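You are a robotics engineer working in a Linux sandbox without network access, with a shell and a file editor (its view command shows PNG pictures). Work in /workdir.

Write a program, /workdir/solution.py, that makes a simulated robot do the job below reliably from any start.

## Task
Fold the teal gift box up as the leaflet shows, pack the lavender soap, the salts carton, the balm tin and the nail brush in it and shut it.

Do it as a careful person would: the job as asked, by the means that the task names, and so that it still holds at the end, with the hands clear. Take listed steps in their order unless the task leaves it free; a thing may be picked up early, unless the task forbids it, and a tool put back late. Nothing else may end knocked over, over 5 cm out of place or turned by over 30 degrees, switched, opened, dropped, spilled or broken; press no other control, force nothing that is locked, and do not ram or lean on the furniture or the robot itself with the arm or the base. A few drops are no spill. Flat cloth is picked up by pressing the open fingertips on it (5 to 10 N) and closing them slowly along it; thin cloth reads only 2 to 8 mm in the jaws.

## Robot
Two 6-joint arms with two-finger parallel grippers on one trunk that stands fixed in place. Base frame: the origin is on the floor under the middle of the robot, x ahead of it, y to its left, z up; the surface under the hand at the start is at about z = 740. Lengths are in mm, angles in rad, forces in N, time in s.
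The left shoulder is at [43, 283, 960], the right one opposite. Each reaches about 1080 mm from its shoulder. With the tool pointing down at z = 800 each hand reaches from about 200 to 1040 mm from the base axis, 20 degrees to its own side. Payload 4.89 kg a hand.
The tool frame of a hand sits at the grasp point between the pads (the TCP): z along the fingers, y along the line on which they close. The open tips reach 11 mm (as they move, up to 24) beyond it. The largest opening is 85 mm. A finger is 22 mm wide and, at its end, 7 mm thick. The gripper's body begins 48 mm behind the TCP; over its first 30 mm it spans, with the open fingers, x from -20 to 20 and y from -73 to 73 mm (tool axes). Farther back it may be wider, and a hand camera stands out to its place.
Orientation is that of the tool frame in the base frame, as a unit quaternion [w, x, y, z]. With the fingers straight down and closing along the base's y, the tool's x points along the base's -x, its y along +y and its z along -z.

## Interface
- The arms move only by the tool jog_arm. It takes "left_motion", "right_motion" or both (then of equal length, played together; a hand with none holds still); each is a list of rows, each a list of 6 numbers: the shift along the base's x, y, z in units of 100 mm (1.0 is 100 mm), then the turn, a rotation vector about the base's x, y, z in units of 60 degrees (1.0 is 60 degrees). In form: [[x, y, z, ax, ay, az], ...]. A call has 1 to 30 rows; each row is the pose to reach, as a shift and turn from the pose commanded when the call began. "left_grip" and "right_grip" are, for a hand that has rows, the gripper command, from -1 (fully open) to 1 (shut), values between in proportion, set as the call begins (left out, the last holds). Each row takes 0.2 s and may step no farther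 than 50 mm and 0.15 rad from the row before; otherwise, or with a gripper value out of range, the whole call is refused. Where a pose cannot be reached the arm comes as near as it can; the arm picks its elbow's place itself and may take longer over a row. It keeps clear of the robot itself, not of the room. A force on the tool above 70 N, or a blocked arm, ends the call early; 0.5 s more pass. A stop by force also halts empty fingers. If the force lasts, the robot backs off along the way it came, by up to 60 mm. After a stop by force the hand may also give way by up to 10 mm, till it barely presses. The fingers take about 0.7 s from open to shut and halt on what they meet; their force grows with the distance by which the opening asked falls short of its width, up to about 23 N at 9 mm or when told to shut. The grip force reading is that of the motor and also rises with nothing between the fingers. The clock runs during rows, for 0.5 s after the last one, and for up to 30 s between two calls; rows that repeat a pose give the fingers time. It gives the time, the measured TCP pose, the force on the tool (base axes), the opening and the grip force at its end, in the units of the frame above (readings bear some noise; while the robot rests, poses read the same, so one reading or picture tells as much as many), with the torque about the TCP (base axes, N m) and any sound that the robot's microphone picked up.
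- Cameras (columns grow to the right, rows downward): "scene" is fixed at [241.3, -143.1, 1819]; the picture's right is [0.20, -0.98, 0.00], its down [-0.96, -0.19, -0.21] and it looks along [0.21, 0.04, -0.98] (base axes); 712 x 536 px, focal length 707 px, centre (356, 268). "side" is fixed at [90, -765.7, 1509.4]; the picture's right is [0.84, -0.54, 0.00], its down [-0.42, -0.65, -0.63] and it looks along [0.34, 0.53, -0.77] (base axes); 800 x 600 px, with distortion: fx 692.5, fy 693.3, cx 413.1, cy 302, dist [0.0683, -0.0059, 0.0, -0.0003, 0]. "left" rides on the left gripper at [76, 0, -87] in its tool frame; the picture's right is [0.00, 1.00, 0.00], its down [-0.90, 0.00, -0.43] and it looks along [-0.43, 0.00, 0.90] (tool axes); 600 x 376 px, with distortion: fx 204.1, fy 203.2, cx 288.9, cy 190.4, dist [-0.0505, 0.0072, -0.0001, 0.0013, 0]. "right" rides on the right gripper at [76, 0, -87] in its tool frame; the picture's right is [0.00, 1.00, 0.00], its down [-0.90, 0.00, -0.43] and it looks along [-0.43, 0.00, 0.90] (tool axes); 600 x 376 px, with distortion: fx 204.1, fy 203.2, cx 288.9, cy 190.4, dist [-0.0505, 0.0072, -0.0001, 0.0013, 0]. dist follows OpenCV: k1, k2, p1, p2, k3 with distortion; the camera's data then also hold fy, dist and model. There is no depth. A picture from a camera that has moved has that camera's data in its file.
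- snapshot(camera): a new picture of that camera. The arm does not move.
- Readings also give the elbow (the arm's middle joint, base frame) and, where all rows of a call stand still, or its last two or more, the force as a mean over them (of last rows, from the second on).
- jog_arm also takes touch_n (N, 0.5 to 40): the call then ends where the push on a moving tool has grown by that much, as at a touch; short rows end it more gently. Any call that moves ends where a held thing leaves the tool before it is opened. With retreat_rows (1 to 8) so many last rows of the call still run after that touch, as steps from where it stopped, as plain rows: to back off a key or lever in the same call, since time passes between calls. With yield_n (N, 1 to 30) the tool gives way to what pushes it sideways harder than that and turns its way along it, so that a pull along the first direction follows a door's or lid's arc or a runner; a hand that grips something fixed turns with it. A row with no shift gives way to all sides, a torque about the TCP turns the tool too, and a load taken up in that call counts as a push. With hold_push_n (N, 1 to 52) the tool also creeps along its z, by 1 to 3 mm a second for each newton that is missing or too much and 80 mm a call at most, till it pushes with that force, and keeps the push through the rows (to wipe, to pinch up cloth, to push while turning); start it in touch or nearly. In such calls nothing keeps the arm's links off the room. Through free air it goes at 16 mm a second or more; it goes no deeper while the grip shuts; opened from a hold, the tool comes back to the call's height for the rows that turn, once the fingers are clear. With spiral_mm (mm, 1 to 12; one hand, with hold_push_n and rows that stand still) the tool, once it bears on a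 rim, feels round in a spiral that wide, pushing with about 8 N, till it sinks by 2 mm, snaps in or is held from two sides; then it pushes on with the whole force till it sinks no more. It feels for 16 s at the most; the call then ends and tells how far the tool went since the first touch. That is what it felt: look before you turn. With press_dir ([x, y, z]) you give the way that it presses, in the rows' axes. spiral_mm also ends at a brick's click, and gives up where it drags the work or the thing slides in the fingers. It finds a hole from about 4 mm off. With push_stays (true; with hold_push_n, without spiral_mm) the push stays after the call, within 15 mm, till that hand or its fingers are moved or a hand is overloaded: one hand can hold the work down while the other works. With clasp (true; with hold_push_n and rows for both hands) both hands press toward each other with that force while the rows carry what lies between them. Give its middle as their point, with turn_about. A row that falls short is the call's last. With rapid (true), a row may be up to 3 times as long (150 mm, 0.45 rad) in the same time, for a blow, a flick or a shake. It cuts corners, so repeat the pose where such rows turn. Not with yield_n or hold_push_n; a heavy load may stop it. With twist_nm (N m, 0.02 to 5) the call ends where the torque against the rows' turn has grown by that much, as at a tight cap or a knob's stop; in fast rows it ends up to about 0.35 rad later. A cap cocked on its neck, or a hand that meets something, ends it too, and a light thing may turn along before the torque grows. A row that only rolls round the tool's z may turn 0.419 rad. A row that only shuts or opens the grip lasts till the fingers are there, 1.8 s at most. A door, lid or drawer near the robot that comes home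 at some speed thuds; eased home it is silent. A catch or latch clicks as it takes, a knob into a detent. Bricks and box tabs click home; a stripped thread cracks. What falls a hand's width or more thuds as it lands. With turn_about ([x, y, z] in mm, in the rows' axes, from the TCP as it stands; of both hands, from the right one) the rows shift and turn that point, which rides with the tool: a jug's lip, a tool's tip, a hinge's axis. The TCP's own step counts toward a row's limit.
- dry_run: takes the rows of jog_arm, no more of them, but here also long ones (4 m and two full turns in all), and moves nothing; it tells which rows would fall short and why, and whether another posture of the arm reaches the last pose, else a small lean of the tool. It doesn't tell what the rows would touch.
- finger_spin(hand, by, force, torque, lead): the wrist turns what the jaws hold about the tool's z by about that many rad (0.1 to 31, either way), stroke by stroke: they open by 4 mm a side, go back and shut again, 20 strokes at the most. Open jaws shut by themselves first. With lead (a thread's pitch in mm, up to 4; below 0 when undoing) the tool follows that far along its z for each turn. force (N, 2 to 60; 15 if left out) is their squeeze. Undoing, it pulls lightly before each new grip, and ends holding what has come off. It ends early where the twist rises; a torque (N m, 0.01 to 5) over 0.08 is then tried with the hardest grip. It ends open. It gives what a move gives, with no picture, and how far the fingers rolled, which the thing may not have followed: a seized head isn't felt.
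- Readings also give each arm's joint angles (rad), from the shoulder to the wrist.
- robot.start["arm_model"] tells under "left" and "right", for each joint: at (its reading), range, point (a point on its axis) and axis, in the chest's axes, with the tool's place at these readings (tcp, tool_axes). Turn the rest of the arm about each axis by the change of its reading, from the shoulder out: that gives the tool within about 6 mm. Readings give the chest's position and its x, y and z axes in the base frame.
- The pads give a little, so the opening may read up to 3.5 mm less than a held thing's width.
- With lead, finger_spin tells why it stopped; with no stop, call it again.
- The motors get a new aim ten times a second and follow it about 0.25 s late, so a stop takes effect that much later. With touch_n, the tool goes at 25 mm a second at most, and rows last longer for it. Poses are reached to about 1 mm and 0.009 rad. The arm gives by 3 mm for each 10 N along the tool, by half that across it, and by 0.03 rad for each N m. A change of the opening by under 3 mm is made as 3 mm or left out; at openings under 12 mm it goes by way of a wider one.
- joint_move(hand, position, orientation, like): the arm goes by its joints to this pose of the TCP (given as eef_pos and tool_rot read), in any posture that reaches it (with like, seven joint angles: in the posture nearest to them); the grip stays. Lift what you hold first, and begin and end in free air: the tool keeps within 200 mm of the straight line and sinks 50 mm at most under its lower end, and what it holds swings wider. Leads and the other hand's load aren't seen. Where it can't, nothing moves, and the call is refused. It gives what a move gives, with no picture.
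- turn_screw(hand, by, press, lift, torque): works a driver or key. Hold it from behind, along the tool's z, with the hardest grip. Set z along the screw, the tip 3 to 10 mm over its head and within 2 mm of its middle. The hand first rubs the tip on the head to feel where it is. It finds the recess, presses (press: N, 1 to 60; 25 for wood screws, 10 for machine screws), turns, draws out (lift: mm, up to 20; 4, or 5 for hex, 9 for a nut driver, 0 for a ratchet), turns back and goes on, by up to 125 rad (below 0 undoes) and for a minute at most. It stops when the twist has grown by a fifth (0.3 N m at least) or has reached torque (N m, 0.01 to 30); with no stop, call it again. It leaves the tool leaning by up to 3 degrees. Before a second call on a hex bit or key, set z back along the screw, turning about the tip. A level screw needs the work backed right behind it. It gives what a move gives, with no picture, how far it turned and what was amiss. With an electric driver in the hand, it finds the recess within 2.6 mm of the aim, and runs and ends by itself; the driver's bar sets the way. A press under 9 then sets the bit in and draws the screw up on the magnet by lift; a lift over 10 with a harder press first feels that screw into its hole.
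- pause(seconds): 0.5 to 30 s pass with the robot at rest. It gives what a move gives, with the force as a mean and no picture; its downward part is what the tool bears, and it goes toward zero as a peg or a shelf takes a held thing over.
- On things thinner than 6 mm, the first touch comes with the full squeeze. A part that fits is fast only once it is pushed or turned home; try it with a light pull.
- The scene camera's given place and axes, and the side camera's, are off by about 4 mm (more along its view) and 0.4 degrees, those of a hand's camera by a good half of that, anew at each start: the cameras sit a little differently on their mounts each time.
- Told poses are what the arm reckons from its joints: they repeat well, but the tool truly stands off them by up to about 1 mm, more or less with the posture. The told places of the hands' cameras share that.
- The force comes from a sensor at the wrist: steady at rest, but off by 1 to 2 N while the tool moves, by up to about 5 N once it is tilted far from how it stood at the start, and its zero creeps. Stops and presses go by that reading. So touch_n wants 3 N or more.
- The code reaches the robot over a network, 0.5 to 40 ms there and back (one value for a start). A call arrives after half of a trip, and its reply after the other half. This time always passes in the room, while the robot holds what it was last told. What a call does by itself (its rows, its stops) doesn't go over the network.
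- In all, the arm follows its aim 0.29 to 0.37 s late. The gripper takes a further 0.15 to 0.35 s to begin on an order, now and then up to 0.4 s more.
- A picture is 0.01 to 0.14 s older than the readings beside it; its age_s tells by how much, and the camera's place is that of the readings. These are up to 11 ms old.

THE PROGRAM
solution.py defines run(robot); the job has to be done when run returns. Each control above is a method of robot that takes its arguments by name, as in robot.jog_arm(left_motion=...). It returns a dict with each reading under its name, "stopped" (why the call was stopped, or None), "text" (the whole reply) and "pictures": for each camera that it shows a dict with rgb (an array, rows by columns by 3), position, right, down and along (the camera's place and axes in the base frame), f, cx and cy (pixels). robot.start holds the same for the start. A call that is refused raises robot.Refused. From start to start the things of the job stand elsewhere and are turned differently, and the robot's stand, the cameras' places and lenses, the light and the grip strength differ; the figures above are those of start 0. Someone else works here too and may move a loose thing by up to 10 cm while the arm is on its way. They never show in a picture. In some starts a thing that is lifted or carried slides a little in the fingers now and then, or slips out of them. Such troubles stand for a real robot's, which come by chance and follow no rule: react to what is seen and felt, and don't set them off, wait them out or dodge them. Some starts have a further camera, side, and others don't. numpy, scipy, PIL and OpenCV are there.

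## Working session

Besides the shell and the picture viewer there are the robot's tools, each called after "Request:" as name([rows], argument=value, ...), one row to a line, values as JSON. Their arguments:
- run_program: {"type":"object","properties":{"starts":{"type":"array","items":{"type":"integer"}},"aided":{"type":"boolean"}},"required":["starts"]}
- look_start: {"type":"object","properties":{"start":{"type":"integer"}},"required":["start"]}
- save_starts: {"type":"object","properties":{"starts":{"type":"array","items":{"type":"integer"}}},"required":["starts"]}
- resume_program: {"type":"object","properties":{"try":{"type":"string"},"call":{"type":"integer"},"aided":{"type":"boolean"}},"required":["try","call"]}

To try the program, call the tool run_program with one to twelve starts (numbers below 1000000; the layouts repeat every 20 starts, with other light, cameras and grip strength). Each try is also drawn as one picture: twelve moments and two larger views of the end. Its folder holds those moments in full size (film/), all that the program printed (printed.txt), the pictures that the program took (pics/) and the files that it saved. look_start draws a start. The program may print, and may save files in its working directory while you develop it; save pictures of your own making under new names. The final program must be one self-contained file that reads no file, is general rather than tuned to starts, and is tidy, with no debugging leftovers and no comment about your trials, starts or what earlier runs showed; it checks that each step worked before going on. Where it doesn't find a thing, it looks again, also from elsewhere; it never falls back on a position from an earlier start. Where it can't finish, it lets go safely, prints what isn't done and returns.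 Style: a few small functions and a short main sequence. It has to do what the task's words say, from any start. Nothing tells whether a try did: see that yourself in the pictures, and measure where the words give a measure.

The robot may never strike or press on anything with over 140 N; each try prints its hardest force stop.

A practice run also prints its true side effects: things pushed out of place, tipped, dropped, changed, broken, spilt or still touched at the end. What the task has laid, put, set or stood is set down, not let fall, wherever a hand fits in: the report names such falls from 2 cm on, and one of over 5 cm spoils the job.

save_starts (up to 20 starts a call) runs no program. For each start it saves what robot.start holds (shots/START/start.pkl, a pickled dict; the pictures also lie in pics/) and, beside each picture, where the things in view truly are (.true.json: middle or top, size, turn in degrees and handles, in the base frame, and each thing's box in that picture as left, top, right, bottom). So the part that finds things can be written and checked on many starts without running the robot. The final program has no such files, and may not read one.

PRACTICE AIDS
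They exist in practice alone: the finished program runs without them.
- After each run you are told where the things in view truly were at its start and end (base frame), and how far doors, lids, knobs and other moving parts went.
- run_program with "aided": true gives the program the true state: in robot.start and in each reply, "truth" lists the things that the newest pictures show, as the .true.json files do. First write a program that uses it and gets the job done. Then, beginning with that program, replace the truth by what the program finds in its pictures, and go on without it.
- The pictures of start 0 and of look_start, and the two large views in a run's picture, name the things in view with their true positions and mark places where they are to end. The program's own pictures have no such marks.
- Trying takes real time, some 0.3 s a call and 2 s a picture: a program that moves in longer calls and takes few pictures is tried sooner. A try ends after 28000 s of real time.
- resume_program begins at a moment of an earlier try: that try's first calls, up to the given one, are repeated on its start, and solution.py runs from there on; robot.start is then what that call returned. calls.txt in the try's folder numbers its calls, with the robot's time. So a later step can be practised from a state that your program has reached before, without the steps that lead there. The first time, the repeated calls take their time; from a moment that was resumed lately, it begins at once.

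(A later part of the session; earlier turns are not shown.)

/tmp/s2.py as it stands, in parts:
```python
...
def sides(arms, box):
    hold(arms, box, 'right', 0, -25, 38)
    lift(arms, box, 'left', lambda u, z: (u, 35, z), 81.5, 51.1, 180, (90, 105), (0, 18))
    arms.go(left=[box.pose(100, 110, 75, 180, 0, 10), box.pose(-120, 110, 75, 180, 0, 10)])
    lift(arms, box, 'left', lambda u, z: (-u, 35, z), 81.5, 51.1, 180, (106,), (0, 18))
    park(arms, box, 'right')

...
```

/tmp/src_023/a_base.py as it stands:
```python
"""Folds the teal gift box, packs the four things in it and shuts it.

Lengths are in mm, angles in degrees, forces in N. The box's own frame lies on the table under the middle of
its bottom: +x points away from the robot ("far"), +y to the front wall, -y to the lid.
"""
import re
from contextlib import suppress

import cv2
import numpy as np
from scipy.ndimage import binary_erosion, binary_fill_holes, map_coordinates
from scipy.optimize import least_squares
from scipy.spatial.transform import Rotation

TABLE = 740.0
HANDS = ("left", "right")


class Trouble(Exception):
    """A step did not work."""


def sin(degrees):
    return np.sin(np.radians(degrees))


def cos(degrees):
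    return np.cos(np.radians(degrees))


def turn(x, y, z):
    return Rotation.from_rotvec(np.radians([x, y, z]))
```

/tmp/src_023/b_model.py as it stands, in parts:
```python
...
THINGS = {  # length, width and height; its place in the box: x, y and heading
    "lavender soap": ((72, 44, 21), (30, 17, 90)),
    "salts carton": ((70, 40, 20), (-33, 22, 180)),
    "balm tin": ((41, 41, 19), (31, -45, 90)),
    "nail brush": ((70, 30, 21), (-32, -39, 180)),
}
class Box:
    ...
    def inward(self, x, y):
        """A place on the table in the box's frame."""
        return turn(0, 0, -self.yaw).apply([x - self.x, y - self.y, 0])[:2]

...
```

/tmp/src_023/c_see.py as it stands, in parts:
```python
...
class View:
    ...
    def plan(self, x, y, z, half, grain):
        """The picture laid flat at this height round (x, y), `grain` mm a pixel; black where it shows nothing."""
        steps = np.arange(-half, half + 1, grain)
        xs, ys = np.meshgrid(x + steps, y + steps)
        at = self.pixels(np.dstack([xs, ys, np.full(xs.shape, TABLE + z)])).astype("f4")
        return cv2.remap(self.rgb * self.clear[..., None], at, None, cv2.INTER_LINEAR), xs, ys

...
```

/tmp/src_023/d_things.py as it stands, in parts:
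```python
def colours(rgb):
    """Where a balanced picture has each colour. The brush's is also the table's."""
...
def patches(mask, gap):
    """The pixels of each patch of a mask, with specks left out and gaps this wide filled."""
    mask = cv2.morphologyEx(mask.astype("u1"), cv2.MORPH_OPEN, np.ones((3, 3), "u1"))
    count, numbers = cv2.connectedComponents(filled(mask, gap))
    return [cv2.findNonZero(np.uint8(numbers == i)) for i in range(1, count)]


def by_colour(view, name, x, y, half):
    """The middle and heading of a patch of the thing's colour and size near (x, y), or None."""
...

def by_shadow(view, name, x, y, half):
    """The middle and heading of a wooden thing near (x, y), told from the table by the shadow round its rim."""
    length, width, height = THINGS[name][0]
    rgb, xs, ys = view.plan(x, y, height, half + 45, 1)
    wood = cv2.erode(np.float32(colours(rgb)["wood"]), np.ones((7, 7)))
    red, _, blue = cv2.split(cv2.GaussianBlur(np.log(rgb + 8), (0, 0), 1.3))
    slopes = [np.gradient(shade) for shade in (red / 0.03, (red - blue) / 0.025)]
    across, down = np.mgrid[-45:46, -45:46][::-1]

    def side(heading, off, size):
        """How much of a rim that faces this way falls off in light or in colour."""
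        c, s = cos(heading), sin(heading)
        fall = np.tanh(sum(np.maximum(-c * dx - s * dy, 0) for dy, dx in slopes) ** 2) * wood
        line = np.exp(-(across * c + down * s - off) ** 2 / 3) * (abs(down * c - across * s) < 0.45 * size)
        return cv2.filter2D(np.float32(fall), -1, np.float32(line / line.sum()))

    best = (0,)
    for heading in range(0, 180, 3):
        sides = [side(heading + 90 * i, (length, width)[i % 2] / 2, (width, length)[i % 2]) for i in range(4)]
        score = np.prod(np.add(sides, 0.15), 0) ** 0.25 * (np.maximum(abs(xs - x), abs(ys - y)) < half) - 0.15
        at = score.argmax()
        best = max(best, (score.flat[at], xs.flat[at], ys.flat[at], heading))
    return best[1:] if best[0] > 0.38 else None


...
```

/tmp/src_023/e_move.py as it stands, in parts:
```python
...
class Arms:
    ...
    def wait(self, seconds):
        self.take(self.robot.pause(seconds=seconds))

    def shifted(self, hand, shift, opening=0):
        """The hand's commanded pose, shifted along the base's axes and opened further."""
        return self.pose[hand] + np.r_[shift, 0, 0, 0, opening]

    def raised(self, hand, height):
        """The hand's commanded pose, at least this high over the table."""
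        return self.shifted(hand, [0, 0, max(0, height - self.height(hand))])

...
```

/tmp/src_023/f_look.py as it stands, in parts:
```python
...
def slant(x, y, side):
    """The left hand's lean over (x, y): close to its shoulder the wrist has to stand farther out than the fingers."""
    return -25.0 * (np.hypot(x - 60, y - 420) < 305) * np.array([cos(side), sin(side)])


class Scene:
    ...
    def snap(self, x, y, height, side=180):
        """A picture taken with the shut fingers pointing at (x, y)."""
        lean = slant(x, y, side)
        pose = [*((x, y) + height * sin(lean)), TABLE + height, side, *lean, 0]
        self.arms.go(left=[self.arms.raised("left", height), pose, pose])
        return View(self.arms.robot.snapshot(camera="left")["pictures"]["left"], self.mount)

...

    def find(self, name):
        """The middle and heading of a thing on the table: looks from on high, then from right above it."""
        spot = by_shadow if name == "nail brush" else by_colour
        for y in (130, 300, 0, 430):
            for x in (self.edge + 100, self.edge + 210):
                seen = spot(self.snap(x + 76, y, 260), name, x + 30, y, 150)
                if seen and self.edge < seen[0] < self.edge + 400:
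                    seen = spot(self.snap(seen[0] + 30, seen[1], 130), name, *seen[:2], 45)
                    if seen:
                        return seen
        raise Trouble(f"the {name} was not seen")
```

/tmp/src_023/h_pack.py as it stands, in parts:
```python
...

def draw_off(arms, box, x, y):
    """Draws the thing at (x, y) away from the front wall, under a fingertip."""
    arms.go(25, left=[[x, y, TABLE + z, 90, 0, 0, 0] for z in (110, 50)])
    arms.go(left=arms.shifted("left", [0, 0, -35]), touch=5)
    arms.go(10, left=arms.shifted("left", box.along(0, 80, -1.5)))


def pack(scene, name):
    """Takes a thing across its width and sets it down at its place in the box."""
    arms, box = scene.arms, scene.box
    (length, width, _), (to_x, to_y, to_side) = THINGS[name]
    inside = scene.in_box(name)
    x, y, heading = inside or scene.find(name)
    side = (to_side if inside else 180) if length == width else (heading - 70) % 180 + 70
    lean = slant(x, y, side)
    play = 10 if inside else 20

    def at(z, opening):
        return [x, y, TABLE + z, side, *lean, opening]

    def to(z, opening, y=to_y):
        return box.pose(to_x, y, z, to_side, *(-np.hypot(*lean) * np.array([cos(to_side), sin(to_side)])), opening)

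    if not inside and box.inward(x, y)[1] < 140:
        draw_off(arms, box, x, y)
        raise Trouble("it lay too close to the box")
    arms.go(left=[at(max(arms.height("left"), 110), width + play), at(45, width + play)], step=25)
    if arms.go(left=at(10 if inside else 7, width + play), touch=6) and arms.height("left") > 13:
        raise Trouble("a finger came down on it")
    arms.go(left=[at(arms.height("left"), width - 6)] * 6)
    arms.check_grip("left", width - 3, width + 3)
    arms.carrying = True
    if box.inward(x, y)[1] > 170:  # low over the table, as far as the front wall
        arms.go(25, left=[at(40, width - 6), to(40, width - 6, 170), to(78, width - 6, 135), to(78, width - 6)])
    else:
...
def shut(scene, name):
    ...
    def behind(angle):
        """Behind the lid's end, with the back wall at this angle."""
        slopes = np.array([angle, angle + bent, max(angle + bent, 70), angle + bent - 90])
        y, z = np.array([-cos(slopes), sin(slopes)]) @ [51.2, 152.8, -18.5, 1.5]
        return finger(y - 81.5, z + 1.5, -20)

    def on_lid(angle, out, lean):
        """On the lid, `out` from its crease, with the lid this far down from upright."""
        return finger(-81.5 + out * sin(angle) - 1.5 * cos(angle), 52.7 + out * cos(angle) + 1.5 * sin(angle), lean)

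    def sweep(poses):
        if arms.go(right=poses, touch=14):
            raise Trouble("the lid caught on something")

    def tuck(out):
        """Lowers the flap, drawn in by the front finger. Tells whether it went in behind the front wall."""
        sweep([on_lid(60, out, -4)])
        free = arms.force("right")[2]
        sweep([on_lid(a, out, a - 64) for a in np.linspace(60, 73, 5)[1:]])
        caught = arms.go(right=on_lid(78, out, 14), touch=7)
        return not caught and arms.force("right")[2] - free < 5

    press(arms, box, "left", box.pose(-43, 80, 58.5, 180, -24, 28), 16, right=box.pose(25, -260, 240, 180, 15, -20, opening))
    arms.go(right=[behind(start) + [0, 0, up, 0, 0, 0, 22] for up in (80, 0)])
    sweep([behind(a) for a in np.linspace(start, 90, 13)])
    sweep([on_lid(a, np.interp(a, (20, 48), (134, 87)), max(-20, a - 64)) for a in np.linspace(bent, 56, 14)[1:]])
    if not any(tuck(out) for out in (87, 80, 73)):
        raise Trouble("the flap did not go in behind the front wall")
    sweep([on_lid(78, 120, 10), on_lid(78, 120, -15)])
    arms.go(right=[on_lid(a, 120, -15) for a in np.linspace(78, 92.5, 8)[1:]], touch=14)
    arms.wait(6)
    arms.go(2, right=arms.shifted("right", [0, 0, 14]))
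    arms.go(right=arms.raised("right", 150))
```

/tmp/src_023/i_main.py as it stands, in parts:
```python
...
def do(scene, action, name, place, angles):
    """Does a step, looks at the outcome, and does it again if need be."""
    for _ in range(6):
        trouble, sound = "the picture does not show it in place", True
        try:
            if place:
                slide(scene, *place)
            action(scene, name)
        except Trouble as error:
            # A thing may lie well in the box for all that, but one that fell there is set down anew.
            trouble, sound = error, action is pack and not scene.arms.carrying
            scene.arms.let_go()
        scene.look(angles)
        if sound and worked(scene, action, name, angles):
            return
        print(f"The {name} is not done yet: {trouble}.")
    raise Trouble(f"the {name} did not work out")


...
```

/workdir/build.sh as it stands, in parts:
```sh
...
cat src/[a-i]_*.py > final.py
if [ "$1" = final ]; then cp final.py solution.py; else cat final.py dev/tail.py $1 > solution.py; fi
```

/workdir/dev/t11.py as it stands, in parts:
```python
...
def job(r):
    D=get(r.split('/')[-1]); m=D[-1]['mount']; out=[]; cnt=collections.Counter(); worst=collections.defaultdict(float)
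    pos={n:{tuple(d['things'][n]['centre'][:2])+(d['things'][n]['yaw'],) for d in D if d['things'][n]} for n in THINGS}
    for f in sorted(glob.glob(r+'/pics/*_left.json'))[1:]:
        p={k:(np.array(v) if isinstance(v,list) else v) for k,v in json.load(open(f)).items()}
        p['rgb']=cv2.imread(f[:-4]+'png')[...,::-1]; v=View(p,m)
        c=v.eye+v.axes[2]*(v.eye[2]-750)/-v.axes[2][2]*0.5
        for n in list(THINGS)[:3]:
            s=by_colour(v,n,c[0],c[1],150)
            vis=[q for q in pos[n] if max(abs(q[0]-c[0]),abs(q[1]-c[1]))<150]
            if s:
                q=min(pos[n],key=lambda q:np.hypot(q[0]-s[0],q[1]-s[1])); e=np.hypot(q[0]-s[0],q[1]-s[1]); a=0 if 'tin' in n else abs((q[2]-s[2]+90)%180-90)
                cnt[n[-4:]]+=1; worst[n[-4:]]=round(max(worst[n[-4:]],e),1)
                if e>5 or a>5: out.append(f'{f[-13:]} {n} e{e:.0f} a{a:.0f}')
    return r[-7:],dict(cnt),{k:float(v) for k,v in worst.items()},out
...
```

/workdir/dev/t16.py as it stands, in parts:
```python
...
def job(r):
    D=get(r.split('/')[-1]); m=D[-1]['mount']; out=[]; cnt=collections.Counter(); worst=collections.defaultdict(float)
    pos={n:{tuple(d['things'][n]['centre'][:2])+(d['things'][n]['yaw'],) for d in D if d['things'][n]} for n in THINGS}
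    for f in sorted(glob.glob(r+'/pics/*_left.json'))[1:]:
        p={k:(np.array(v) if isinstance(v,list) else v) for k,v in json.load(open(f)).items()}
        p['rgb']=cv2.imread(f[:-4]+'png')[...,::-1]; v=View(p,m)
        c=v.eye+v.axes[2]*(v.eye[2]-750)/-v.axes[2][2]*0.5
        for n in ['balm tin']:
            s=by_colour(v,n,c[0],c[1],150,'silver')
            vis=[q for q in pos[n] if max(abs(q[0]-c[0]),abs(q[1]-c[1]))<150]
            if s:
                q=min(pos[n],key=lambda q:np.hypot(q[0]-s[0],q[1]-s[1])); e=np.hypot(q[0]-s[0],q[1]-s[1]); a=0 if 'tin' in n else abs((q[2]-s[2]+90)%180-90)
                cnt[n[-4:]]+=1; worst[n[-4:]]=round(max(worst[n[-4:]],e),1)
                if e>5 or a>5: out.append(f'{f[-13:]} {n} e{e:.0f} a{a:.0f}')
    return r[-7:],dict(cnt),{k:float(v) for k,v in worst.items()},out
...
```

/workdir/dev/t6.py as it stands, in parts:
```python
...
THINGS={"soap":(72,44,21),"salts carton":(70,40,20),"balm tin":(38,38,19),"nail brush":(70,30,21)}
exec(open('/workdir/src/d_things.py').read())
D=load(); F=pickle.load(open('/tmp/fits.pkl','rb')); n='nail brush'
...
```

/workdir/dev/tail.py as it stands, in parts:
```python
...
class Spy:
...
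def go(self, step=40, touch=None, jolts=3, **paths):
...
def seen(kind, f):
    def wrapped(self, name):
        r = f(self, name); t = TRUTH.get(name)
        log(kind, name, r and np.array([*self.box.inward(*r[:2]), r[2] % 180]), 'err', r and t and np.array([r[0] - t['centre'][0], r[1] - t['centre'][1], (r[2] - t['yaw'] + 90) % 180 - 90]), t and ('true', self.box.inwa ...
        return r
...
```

View /workdir/v/m.png

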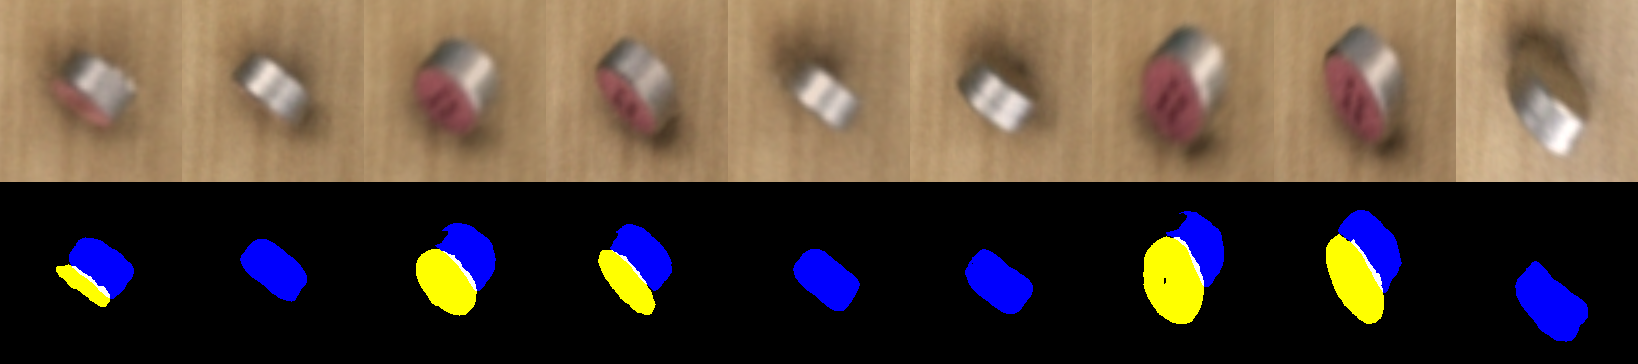

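```bash
cd /workdir; export OMP_NUM_THREADS=1; python3 - <<'E'
def sub(f,a,b):
    s=open(f).read(); assert s.count(a)==1,(f,a,s.count(a)); open(f,'w').write(s.replace(a,b))
sub('src/d_things.py','def by_shadow(','''def on_rim(view, name, x, y, half):
    """The middle and heading of the tin where it stands on its rim near (x, y), or None."""
    rgb, xs, ys = view.plan(x, y, 25, half + 45, 1)
    masks = colours(rgb)
    wood_round = cv2.blur(np.float32(masks["wood"]), (80, 80), borderType=cv2.BORDER_CONSTANT)
    for points in patches(masks["silver"] | masks[name], 5):
        (u, v), sides, heading = cv2.minAreaRect(points)
        if 26 < max(sides) < 52 and 13 < min(sides) < 40 and wood_round[int(v), int(u)] > 0.6:
            return xs[0, 0] + u, ys[0, 0] + v, heading + 90 * (sides[0] < sides[1])
    return None


def by_shadow(''')
s=open('src/f_look.py').read(); a=s.index('    def find(self, name):')
s=s[:a]+'''    def find(self, name, spot):
        """Where `spot` sees a thing on the table, or None: looks from on high, then from right above it."""
        for y, x in product((130, 300, 0, 430), (self.edge + 100, self.edge + 210)):
            seen = spot(self.snap(x + 76, y, 260), name, x + 30, y, 150)
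            if seen and self.edge < seen[0] < self.edge + 400:
                seen = spot(self.snap(seen[0] + 30, seen[1], 130), name, *seen[:2], 45)
                if seen:
                    return seen
        return None
'''
open('src/f_look.py','w').write(s)
sub('src/a_base.py','from contextlib import suppress\n','from contextlib import suppress\nfrom itertools import product\n')
s=open('src/h_pack.py').read(); a=s.index('def draw_off'); b=s.index('def pack(')
s=s[:a]+'''def draw_off(arms, x, y):
    """Draws the thing at (x, y) away from the box, under a fingertip."""
    arms.go(25, left=[[x, y, TABLE + z, 90, 0, 0, 0] for z in (110, 50)])
    arms.go(left=arms.shifted("left", [0, 0, -35]), touch=5)
    arms.go(10, left=arms.shifted("left", [0, 80, -1.5]))


def lay_flat(arms, x, y, heading):
    """Nudges over the tin that stands on its rim at (x, y), away from the box."""
    side = heading % 180 + 90
    way = np.array([cos(side), sin(side)]) * np.sign(sin(side))

    def at(along, z):
        return [*((x, y) + along * way), TABLE + z, side, *slant(x, y, side), 0]

    arms.go(25, left=[at(-32, 130), at(-32, 60)])
    arms.go(left=[at(-32, 28), at(3, 28)], touch=6)


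def find_to_grip(scene, name):
    """The middle and heading of a thing on the table. One that has fallen awkwardly is put right first."""
    seen = scene.find(name, by_shadow if name == "nail brush" else by_colour)
    if seen and scene.box.inward(*seen[:2])[1] < 140:
        draw_off(scene.arms, *seen[:2])
        raise Trouble("it lay too close to the box")
    if seen:
        return seen
    standing = name == "balm tin" and scene.find(name, on_rim)
    if standing:
        lay_flat(scene.arms, *standing)
    raise Trouble("it stood on its rim" if standing else "it was not seen")


'''+s[b:]
open('src/h_pack.py','w').write(s)
sub('src/h_pack.py','inside or scene.find(name)','inside or find_to_grip(scene, name)')
sub('src/h_pack.py','''    if not inside and box.inward(x, y)[1] < 140:
        draw_off(arms, box, x, y)
        raise Trouble("it lay too close to the box")
''','')
s=open('src/h_pack.py').read(); a=s.index('    sweep([behind(a) for a in')
s=s[:a]+'''    try:
        sweep([behind(a) for a in np.linspace(start, 90, 13)])
        sweep([on_lid(a, np.interp(a, (20, 48), (134, 87)), max(-20, a - 64)) for a in np.linspace(bent, 56, 14)[1:]])
        if not any(tuck(out) for out in (87, 80, 73)):
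            raise Trouble("the flap did not go in behind the front wall")
        sweep([on_lid(78, 120, 10), on_lid(78, 120, -15)])
        arms.go(right=[on_lid(a, 120, -15) for a in np.linspace(78, 92.5, 8)[1:]], touch=14)
        arms.wait(6)
        arms.go(2, right=arms.shifted("right", [0, 0, 14]))
    finally:
        arms.go(12, right=arms.raised("right", 265))  # clear of a lid that springs up, before the box is let go
'''
open('src/h_pack.py','w').write(s)
sub('src/i_main.py','for _ in range(6):','for _ in range(8):')
sub('dev/tail.py','''    def wrapped(self, name):
        r = f(self, name);''','''    def wrapped(self, name, *a):
        r = f(self, name, *a);''')
s=open('dev/t11.py').read()
s=s.replace("for n in list(THINGS)[:3]:","for n in ['balm tin']:").replace("by_colour(v,n,c[0],c[1],150)","on_rim(v,n,c[0],c[1],150)").replace("cnt[n[-4:]]+=1;","cnt[n[-4:]]+=1; out+=[round(s[2]%180)] if 'start55' in r and e<20 else [];").replace("e>5 or a>5","e>20")
open('dev/t17.py','w').write(s)
E
timeout 280 python3 dev/t17.py 023 | cut -c1-420; grep -n "def over" -A7 src/f_look.py
```

```text
start10 {' tin': 5} {' tin': 5.0} []
start13 {' tin': 6} {' tin': 3.3} []
start14 {' tin': 10} {' tin': 5.4} []
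start16 {' tin': 8} {' tin': 4.9} []
_start3 {' tin': 3} {' tin': 4.5} []
_start5 {' tin': 5} {' tin': 4.8} []
start55 {' tin': 25} {' tin': 131.8} [90, '315_left.json balm tin e132 a0', 45, 27, 45, 36, 37, 38, 37, 45, 39, 39, 36, 45, 39, 37, 36, 41, 39, 38, 37, 40, 39, 38, 37]
_start6 {' tin': 12} {' tin': 4.0} []
start61 {' tin': 6} {' tin': 3.2} []
start62 {' tin': 4} {' tin': 2.3} []
start67 {' tin': 6} {' tin': 4.8} []
start69 {' tin': 4} {' tin': 1.9} []
39:    def over(self, box, side=180):
40-        """A picture of the box from above, with the right hand out of the way."""
41-        x, y = box.x - 41 * cos(side), box.y - 50
42-        self.arms.go(left=[self.arms.raised("left", LOOKOUT), [x, y + 60, TABLE + LOOKOUT, self.arms.pose["left"][3], 0, 0, 0]],
43-                     right=[self.arms.raised("right", LOOKOUT), [max(box.x, 420), y - 270, TABLE + LOOKOUT, 270, 0, 0, 0]])
44-        return self.snap(x, y, LOOKOUT, side)
45-
46-    def match(self, view, guesses, panels, far):
```

```bash
cd /workdir && cat build.sh && ls src dev && wc -l src/*
```

```text
#!/bin/bash
# ./build.sh [final]
cd /workdir
cat src/[a-i]_*.py > final.py
if [ "$1" = final ]; then cp final.py solution.py; else cat final.py dev/tail.py $1 > solution.py; fi
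dev:
core.py
data.py
dbg.py
e1.py
e2.py
e3.py
e4.py
e5.py
e6.py
e7.py
e8.py
e9.py
fold.py
geo.py
lib0.py
mock.py
mocktail.py
s1.py
s2.py
s3.py
s4.py
search.py
t1.py
t10.py
t11.py
t12.py
t13.py
t14.py
t15.py
t16.py
t17.py
t2.py
t3.py
t4.py
t5.py
t6.py
t7.py
t8.py
t9.py
tail.py
x1.py
x2.py

src:
a_base.py
b_model.py
c_see.py
d_things.py
e_move.py
f_look.py
g_fold.py
h_pack.py
i_main.py
   33 src/a_base.py
   78 src/b_model.py
  116 src/c_see.py
   78 src/d_things.py
  120 src/e_move.py
   88 src/f_look.py
  225 src/g_fold.py
  127 src/h_pack.py
   71 src/i_main.py
  936 total
```

```bash
cd /workdir && cat src/a_base* src/b_model* src/c_see*
```

```text
"""Folds the teal gift box, packs the four things in it and shuts it.

Lengths are in mm, angles in degrees, forces in N. The box's own frame lies on the table under the middle of
its bottom: +x points away from the robot ("far"), +y to the front wall, -y to the lid.
"""
import re
from contextlib import suppress
from itertools import product

import cv2
import numpy as np
from scipy.ndimage import binary_erosion, binary_fill_holes, map_coordinates
from scipy.optimize import least_squares
from scipy.spatial.transform import Rotation

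TABLE = 740.0
HANDS = ("left", "right")


class Trouble(Exception):
    """A step did not work."""


def sin(degrees):
    return np.sin(np.radians(degrees))


def cos(degrees):
    return np.cos(np.radians(degrees))


def turn(x, y, z):
    return Rotation.from_rotvec(np.radians([x, y, z]))


# ---------------------------------------------------------------- the box

def blank():
    """The panels as they lie flat. Name: (parent, a point on the crease, the way out from it, the outline)."""
    def whole(*half):
        return [*half, *[(-x, y) for x, y in half[::-1]]]

    def dotted(corners):
        sides = zip(corners, np.roll(corners, -1, 0))
        return np.concatenate([np.linspace(a, b, int(np.linalg.norm(b - a) / 7) + 1, endpoint=False) for a, b in sides])

    panels = {
        "bottom": (None, (0, 0), (0, 1), whole((81.5, -81.5), (81.5, 81.5))),
        "front wall": ("bottom", (0, 81.5), (0, 1), whole((82, 81.5), (82, 132.8))),
        "wall top": ("front wall", (0, 132.8), (0, 1), whole((80, 132.8), (80, 139.4))),
        "inner wall": ("wall top", (0, 139.4), (0, 1), whole((79, 139.4), (76, 189), (60, 189), (58, 192), (32, 192), (30, 189))),
        "back wall": ("bottom", (0, -81.5), (0, -1), whole((82, -81.5), (82, -132.7))),
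        "lid": ("back wall", (0, -132.7), (0, -1), whole((77, -132.7), (77, -285.5))),
        "lid flap": ("lid", (0, -285.5), (0, -1), whole((72, -285.5), (60, -328))),
    }
    side = [(81.5, -78.3), (132.6, -78.3), (132.6, 78.3), (81.5, 78.3)]
    ear = [(85, 78.3), (131, 78.3), (131, 116), (121, 137), (85, 137)]
    wing = [(77, -138), (87, -141.7), (96, -147.7), (105, -157.7), (113, -170), (119.5, -183), (119.5, -262), (77, -278.5)]
    for where, sx in (("far", 1), ("near", -1)):
        panels[where + " side"] = ("bottom", (81.5 * sx, 0), (sx, 0), np.multiply(side, (sx, 1)))
        panels[where + " wing"] = ("lid", (77 * sx, 0), (sx, 0), np.multiply(wing, (sx, 1)))
        for end, sy in (("front", 1), ("back", -1)):
            panels[f"{where} {end} ear"] = (where + " side", (0, 78.3 * sy), (0, sy), np.multiply(ear, (sx, sy)))
    return {name: (*panel[:3], dotted(panel[3])) for name, panel in panels.items()}


PANELS = blank()

THINGS = {  # length, width and height; its place in the box: x, y and heading
    "lavender soap": ((72, 44, 21), (30, 17, 90)),
    "salts carton": ((70, 40, 20), (-33, 22, 180)),
    "balm tin": ((41, 41, 19), (31, -45, 90)),
    "nail brush": ((70, 30, 21), (-32, -39, 180)),
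}


class Box:
    """Where the box lies on the table, and how far each panel is turned up."""

    def __init__(self, x, y, yaw, angles):
        self.x, self.y, self.yaw, self.angles = x, y, yaw, angles

    def but(self, changes):
        """A copy with other values for some of x, y, yaw and the angles."""
        angles = {name: changes.get(name, angle) for name, angle in self.angles.items()}
        return Box(*(changes.get(name, self[name]) for name in ("x", "y", "yaw")), angles)

    def __getitem__(self, name):
        return self.angles[name] if name in self.angles else getattr(self, name)

    def along(self, x, y, z=0):
        """A vector of the box's frame in the base's axes."""
        return turn(0, 0, self.yaw).apply([x, y, z])

    def inward(self, x, y):
        """A place on the table in the box's frame."""
        return turn(0, 0, -self.yaw).apply([x - self.x, y - self.y, 0])[:2]

    def pose(self, x, y, z, side, lean_x=0, lean_y=0, opening=0):
        """A hand's pose (see tcp_of), given in the box's frame."""
        return np.array([*(self.along(x, y, z) + [self.x, self.y, TABLE]), side + self.yaw,
                         *self.along(lean_x, lean_y)[:2], opening])

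    def faces(self, eye):
        """The outline of each panel's face that is turned to the eye, in the base frame."""
        placed = {None: (turn(0, 0, self.yaw).as_matrix(), np.array([self.x, self.y, TABLE + 1.5]))}
        for name, (parent, crease, way, outline) in PANELS.items():
            (rot, at), crease = placed[parent], np.array([*crease, 0])
            turned = rot @ turn(*np.multiply((way[1], -way[0], 0), self.angles[name])).as_matrix()
            rot, at = placed[name] = turned, at + (rot - turned) @ crease
            yield outline @ rot.T[:2] + at + rot[:, 2] * 1.5 * np.sign(rot[:, 2] @ (eye - at))


# ---------------------------------------------------------------- seeing

def balanced(rgb):
    """Takes out the camera's brightness and colour cast, by way of the table's wood."""
    for palest in (0.12, 0.28):  # at first, paper in warm light passes for wood
        hue, saturation, value = cv2.split(cv2.cvtColor(rgb, cv2.COLOR_RGB2HSV))
        wood = (abs(hue - 35) < 22) & (palest < saturation) & (saturation < 0.6) & (value > 0.5 * np.percentile(value, 95))
        if wood.any():
            rgb = rgb * np.float32([180, 150, 112] / np.median(rgb[wood], 0))
    return rgb


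def filled(mask, gap=5):
    return cv2.morphologyEx(mask.astype("u1"), cv2.MORPH_CLOSE, cv2.getStructuringElement(cv2.MORPH_ELLIPSE, (gap, gap)))


class View:
    """A picture of a hand's camera. `mount` corrects the camera's place: a shift and a turn in its own axes."""

    def __init__(self, picture, mount=np.zeros(6)):
        self.picture, self.rgb = picture, balanced(picture["rgb"].astype("f4"))
        self.remount(mount)
        r, g, b = cv2.split(cv2.GaussianBlur(self.rgb, (0, 0), 0.7))
        cyan = np.minimum((g + b) / 2, 1.1 * np.minimum(g, b))
        self.teal = filled(cyan - r > 5 + 0.1 * cyan)
        self.teal |= binary_erosion(binary_fill_holes(filled(self.teal, 19)), iterations=5)  # with what lies in the box
        u, v = np.meshgrid(np.arange(r.shape[1]) - picture["cx"], np.arange(r.shape[0]) - picture["cy"])
        u, v = np.abs(u / picture["f"]), v / picture["fy"]
        self.clear = (u > 0.2) & (v < 0.16 + 0.5 * u) | (v < 0.03)  # not hidden by the shut fingers
        inside, outside = (cv2.distanceTransform(m, cv2.DIST_L2, 0) for m in (self.teal, 1 - self.teal))
        self.off_teal = cv2.GaussianBlur(outside - inside + self.teal - 0.5, (0, 0), 1.0)

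    def remount(self, mount):
        axes = np.array([self.picture[name] for name in ("right", "down", "along")])
        self.eye = self.picture["position"] + mount[:3] @ axes
        self.axes = turn(*mount[3:]).as_matrix() @ axes

    def pixels(self, points):
        """Columns and rows of points of the base frame."""
        p = self.picture
        x, y, depth = np.moveaxis((points - self.eye) @ self.axes.T, -1, 0)
        x, y = x / np.maximum(depth, 20), y / np.maximum(depth, 20)
        k1, k2, p1, p2, _ = p["dist"]
        r2 = np.minimum(x * x + y * y, 4)
        bent = 1 + k1 * r2 + k2 * r2 ** 2 + 2 * (p1 * y + p2 * x)
        return np.stack([(x * bent + p2 * r2) * p["f"] + p["cx"], (y * bent + p1 * r2) * p["fy"] + p["cy"]], -1)

    def plan(self, x, y, z, half, grain):
        """The picture laid flat at this height round (x, y), `grain` mm a pixel; black where it shows nothing."""
        steps = np.arange(-half, half + 1, grain)
        xs, ys = np.meshgrid(x + steps, y + steps)
        at = self.pixels(np.dstack([xs, ys, np.full(xs.shape, TABLE + z)])).astype("f4")
        return cv2.remap(self.rgb * self.clear[..., None], at, None, cv2.INTER_LINEAR), xs, ys

    def outlines(self, box):
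        """Pixels along the rim of each panel."""
        return [self.pixels(face) for face in box.faces(self.eye)]

    def drawn(self, box):
        mask = np.zeros_like(self.teal)
        for outline in self.outlines(box):
            cv2.fillPoly(mask, [np.int32(outline * 16)], 1, shift=4)
        return filled(mask)

    def overlap(self, box):
        """The teal pixels that the box covers, less the others that it covers."""
        covered = self.teal[(self.drawn(box) > 0) & self.clear]
        return 2 * int(covered.sum()) - len(covered)

    def rim(self, box):
        """Which of the outlines' points lie in clear view, on the edge of the box's picture."""
        at = np.concatenate(self.outlines(box)).T[::-1]
        depth = cv2.distanceTransform(self.drawn(box), cv2.DIST_L2, 0)
        clear = cv2.erode(self.clear.astype("u1"), np.ones((9, 9), "u1"), borderValue=0)
        return (map_coordinates(depth, at, order=1) < 1.7) & (map_coordinates(clear, at, order=0) > 0)

    def misses(self, box, rim):
        """By how many pixels those points miss the edge of the teal."""
        at = np.concatenate(self.outlines(box))[rim].T[::-1]
        return map_coordinates(self.off_teal, at, order=1, mode="nearest")


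def scan(view, box, ranges):
    """Tries each of the named values over its range, in turn, and keeps what covers the teal best."""
    for name, steps in ranges:
        step = max(steps, key=lambda step: view.overlap(box.but({name: box[name] + step})) - abs(step))
        box = box.but({name: box[name] + step})
    return box


def fit(views, box, doubts, mount=None):
    """Lays the box's outline on the teal's edge. `doubts` tells how far each value may be off.
    Given a mount, fits that as well. Returns the box, the mount and the share of the outline that fits."""
    spread = np.r_[list(doubts.values()), [] if mount is None else [3, 3, 3, 0.3, 0.3, 0.3]]

    def tried(steps):
        steps = steps * spread
        for view in views if mount is not None else ():
            view.remount(mount + steps[-6:])
        return box.but({name: box[name] + step for name, step in zip(doubts, steps)})

    def misses(steps):
        now = tried(steps)
        return np.concatenate([view.misses(now, rim) for view, rim in zip(views, rims)])

    def costs(steps, soft):
        return np.r_[soft * np.arctan(misses(steps) / soft), 1.5 * steps]

    steps = np.zeros(len(spread))
    for soft in (6, 2.5, 1.2):
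        rims = [view.rim(tried(steps)) for view in views]
        steps = least_squares(costs, steps, args=(soft,), max_nfev=15, xtol=1e-3).x
    good = np.abs(misses(steps)) < 2
    return tried(steps), None if mount is None else mount + (steps * spread)[-6:], good.sum() / max(len(good), 60)
```

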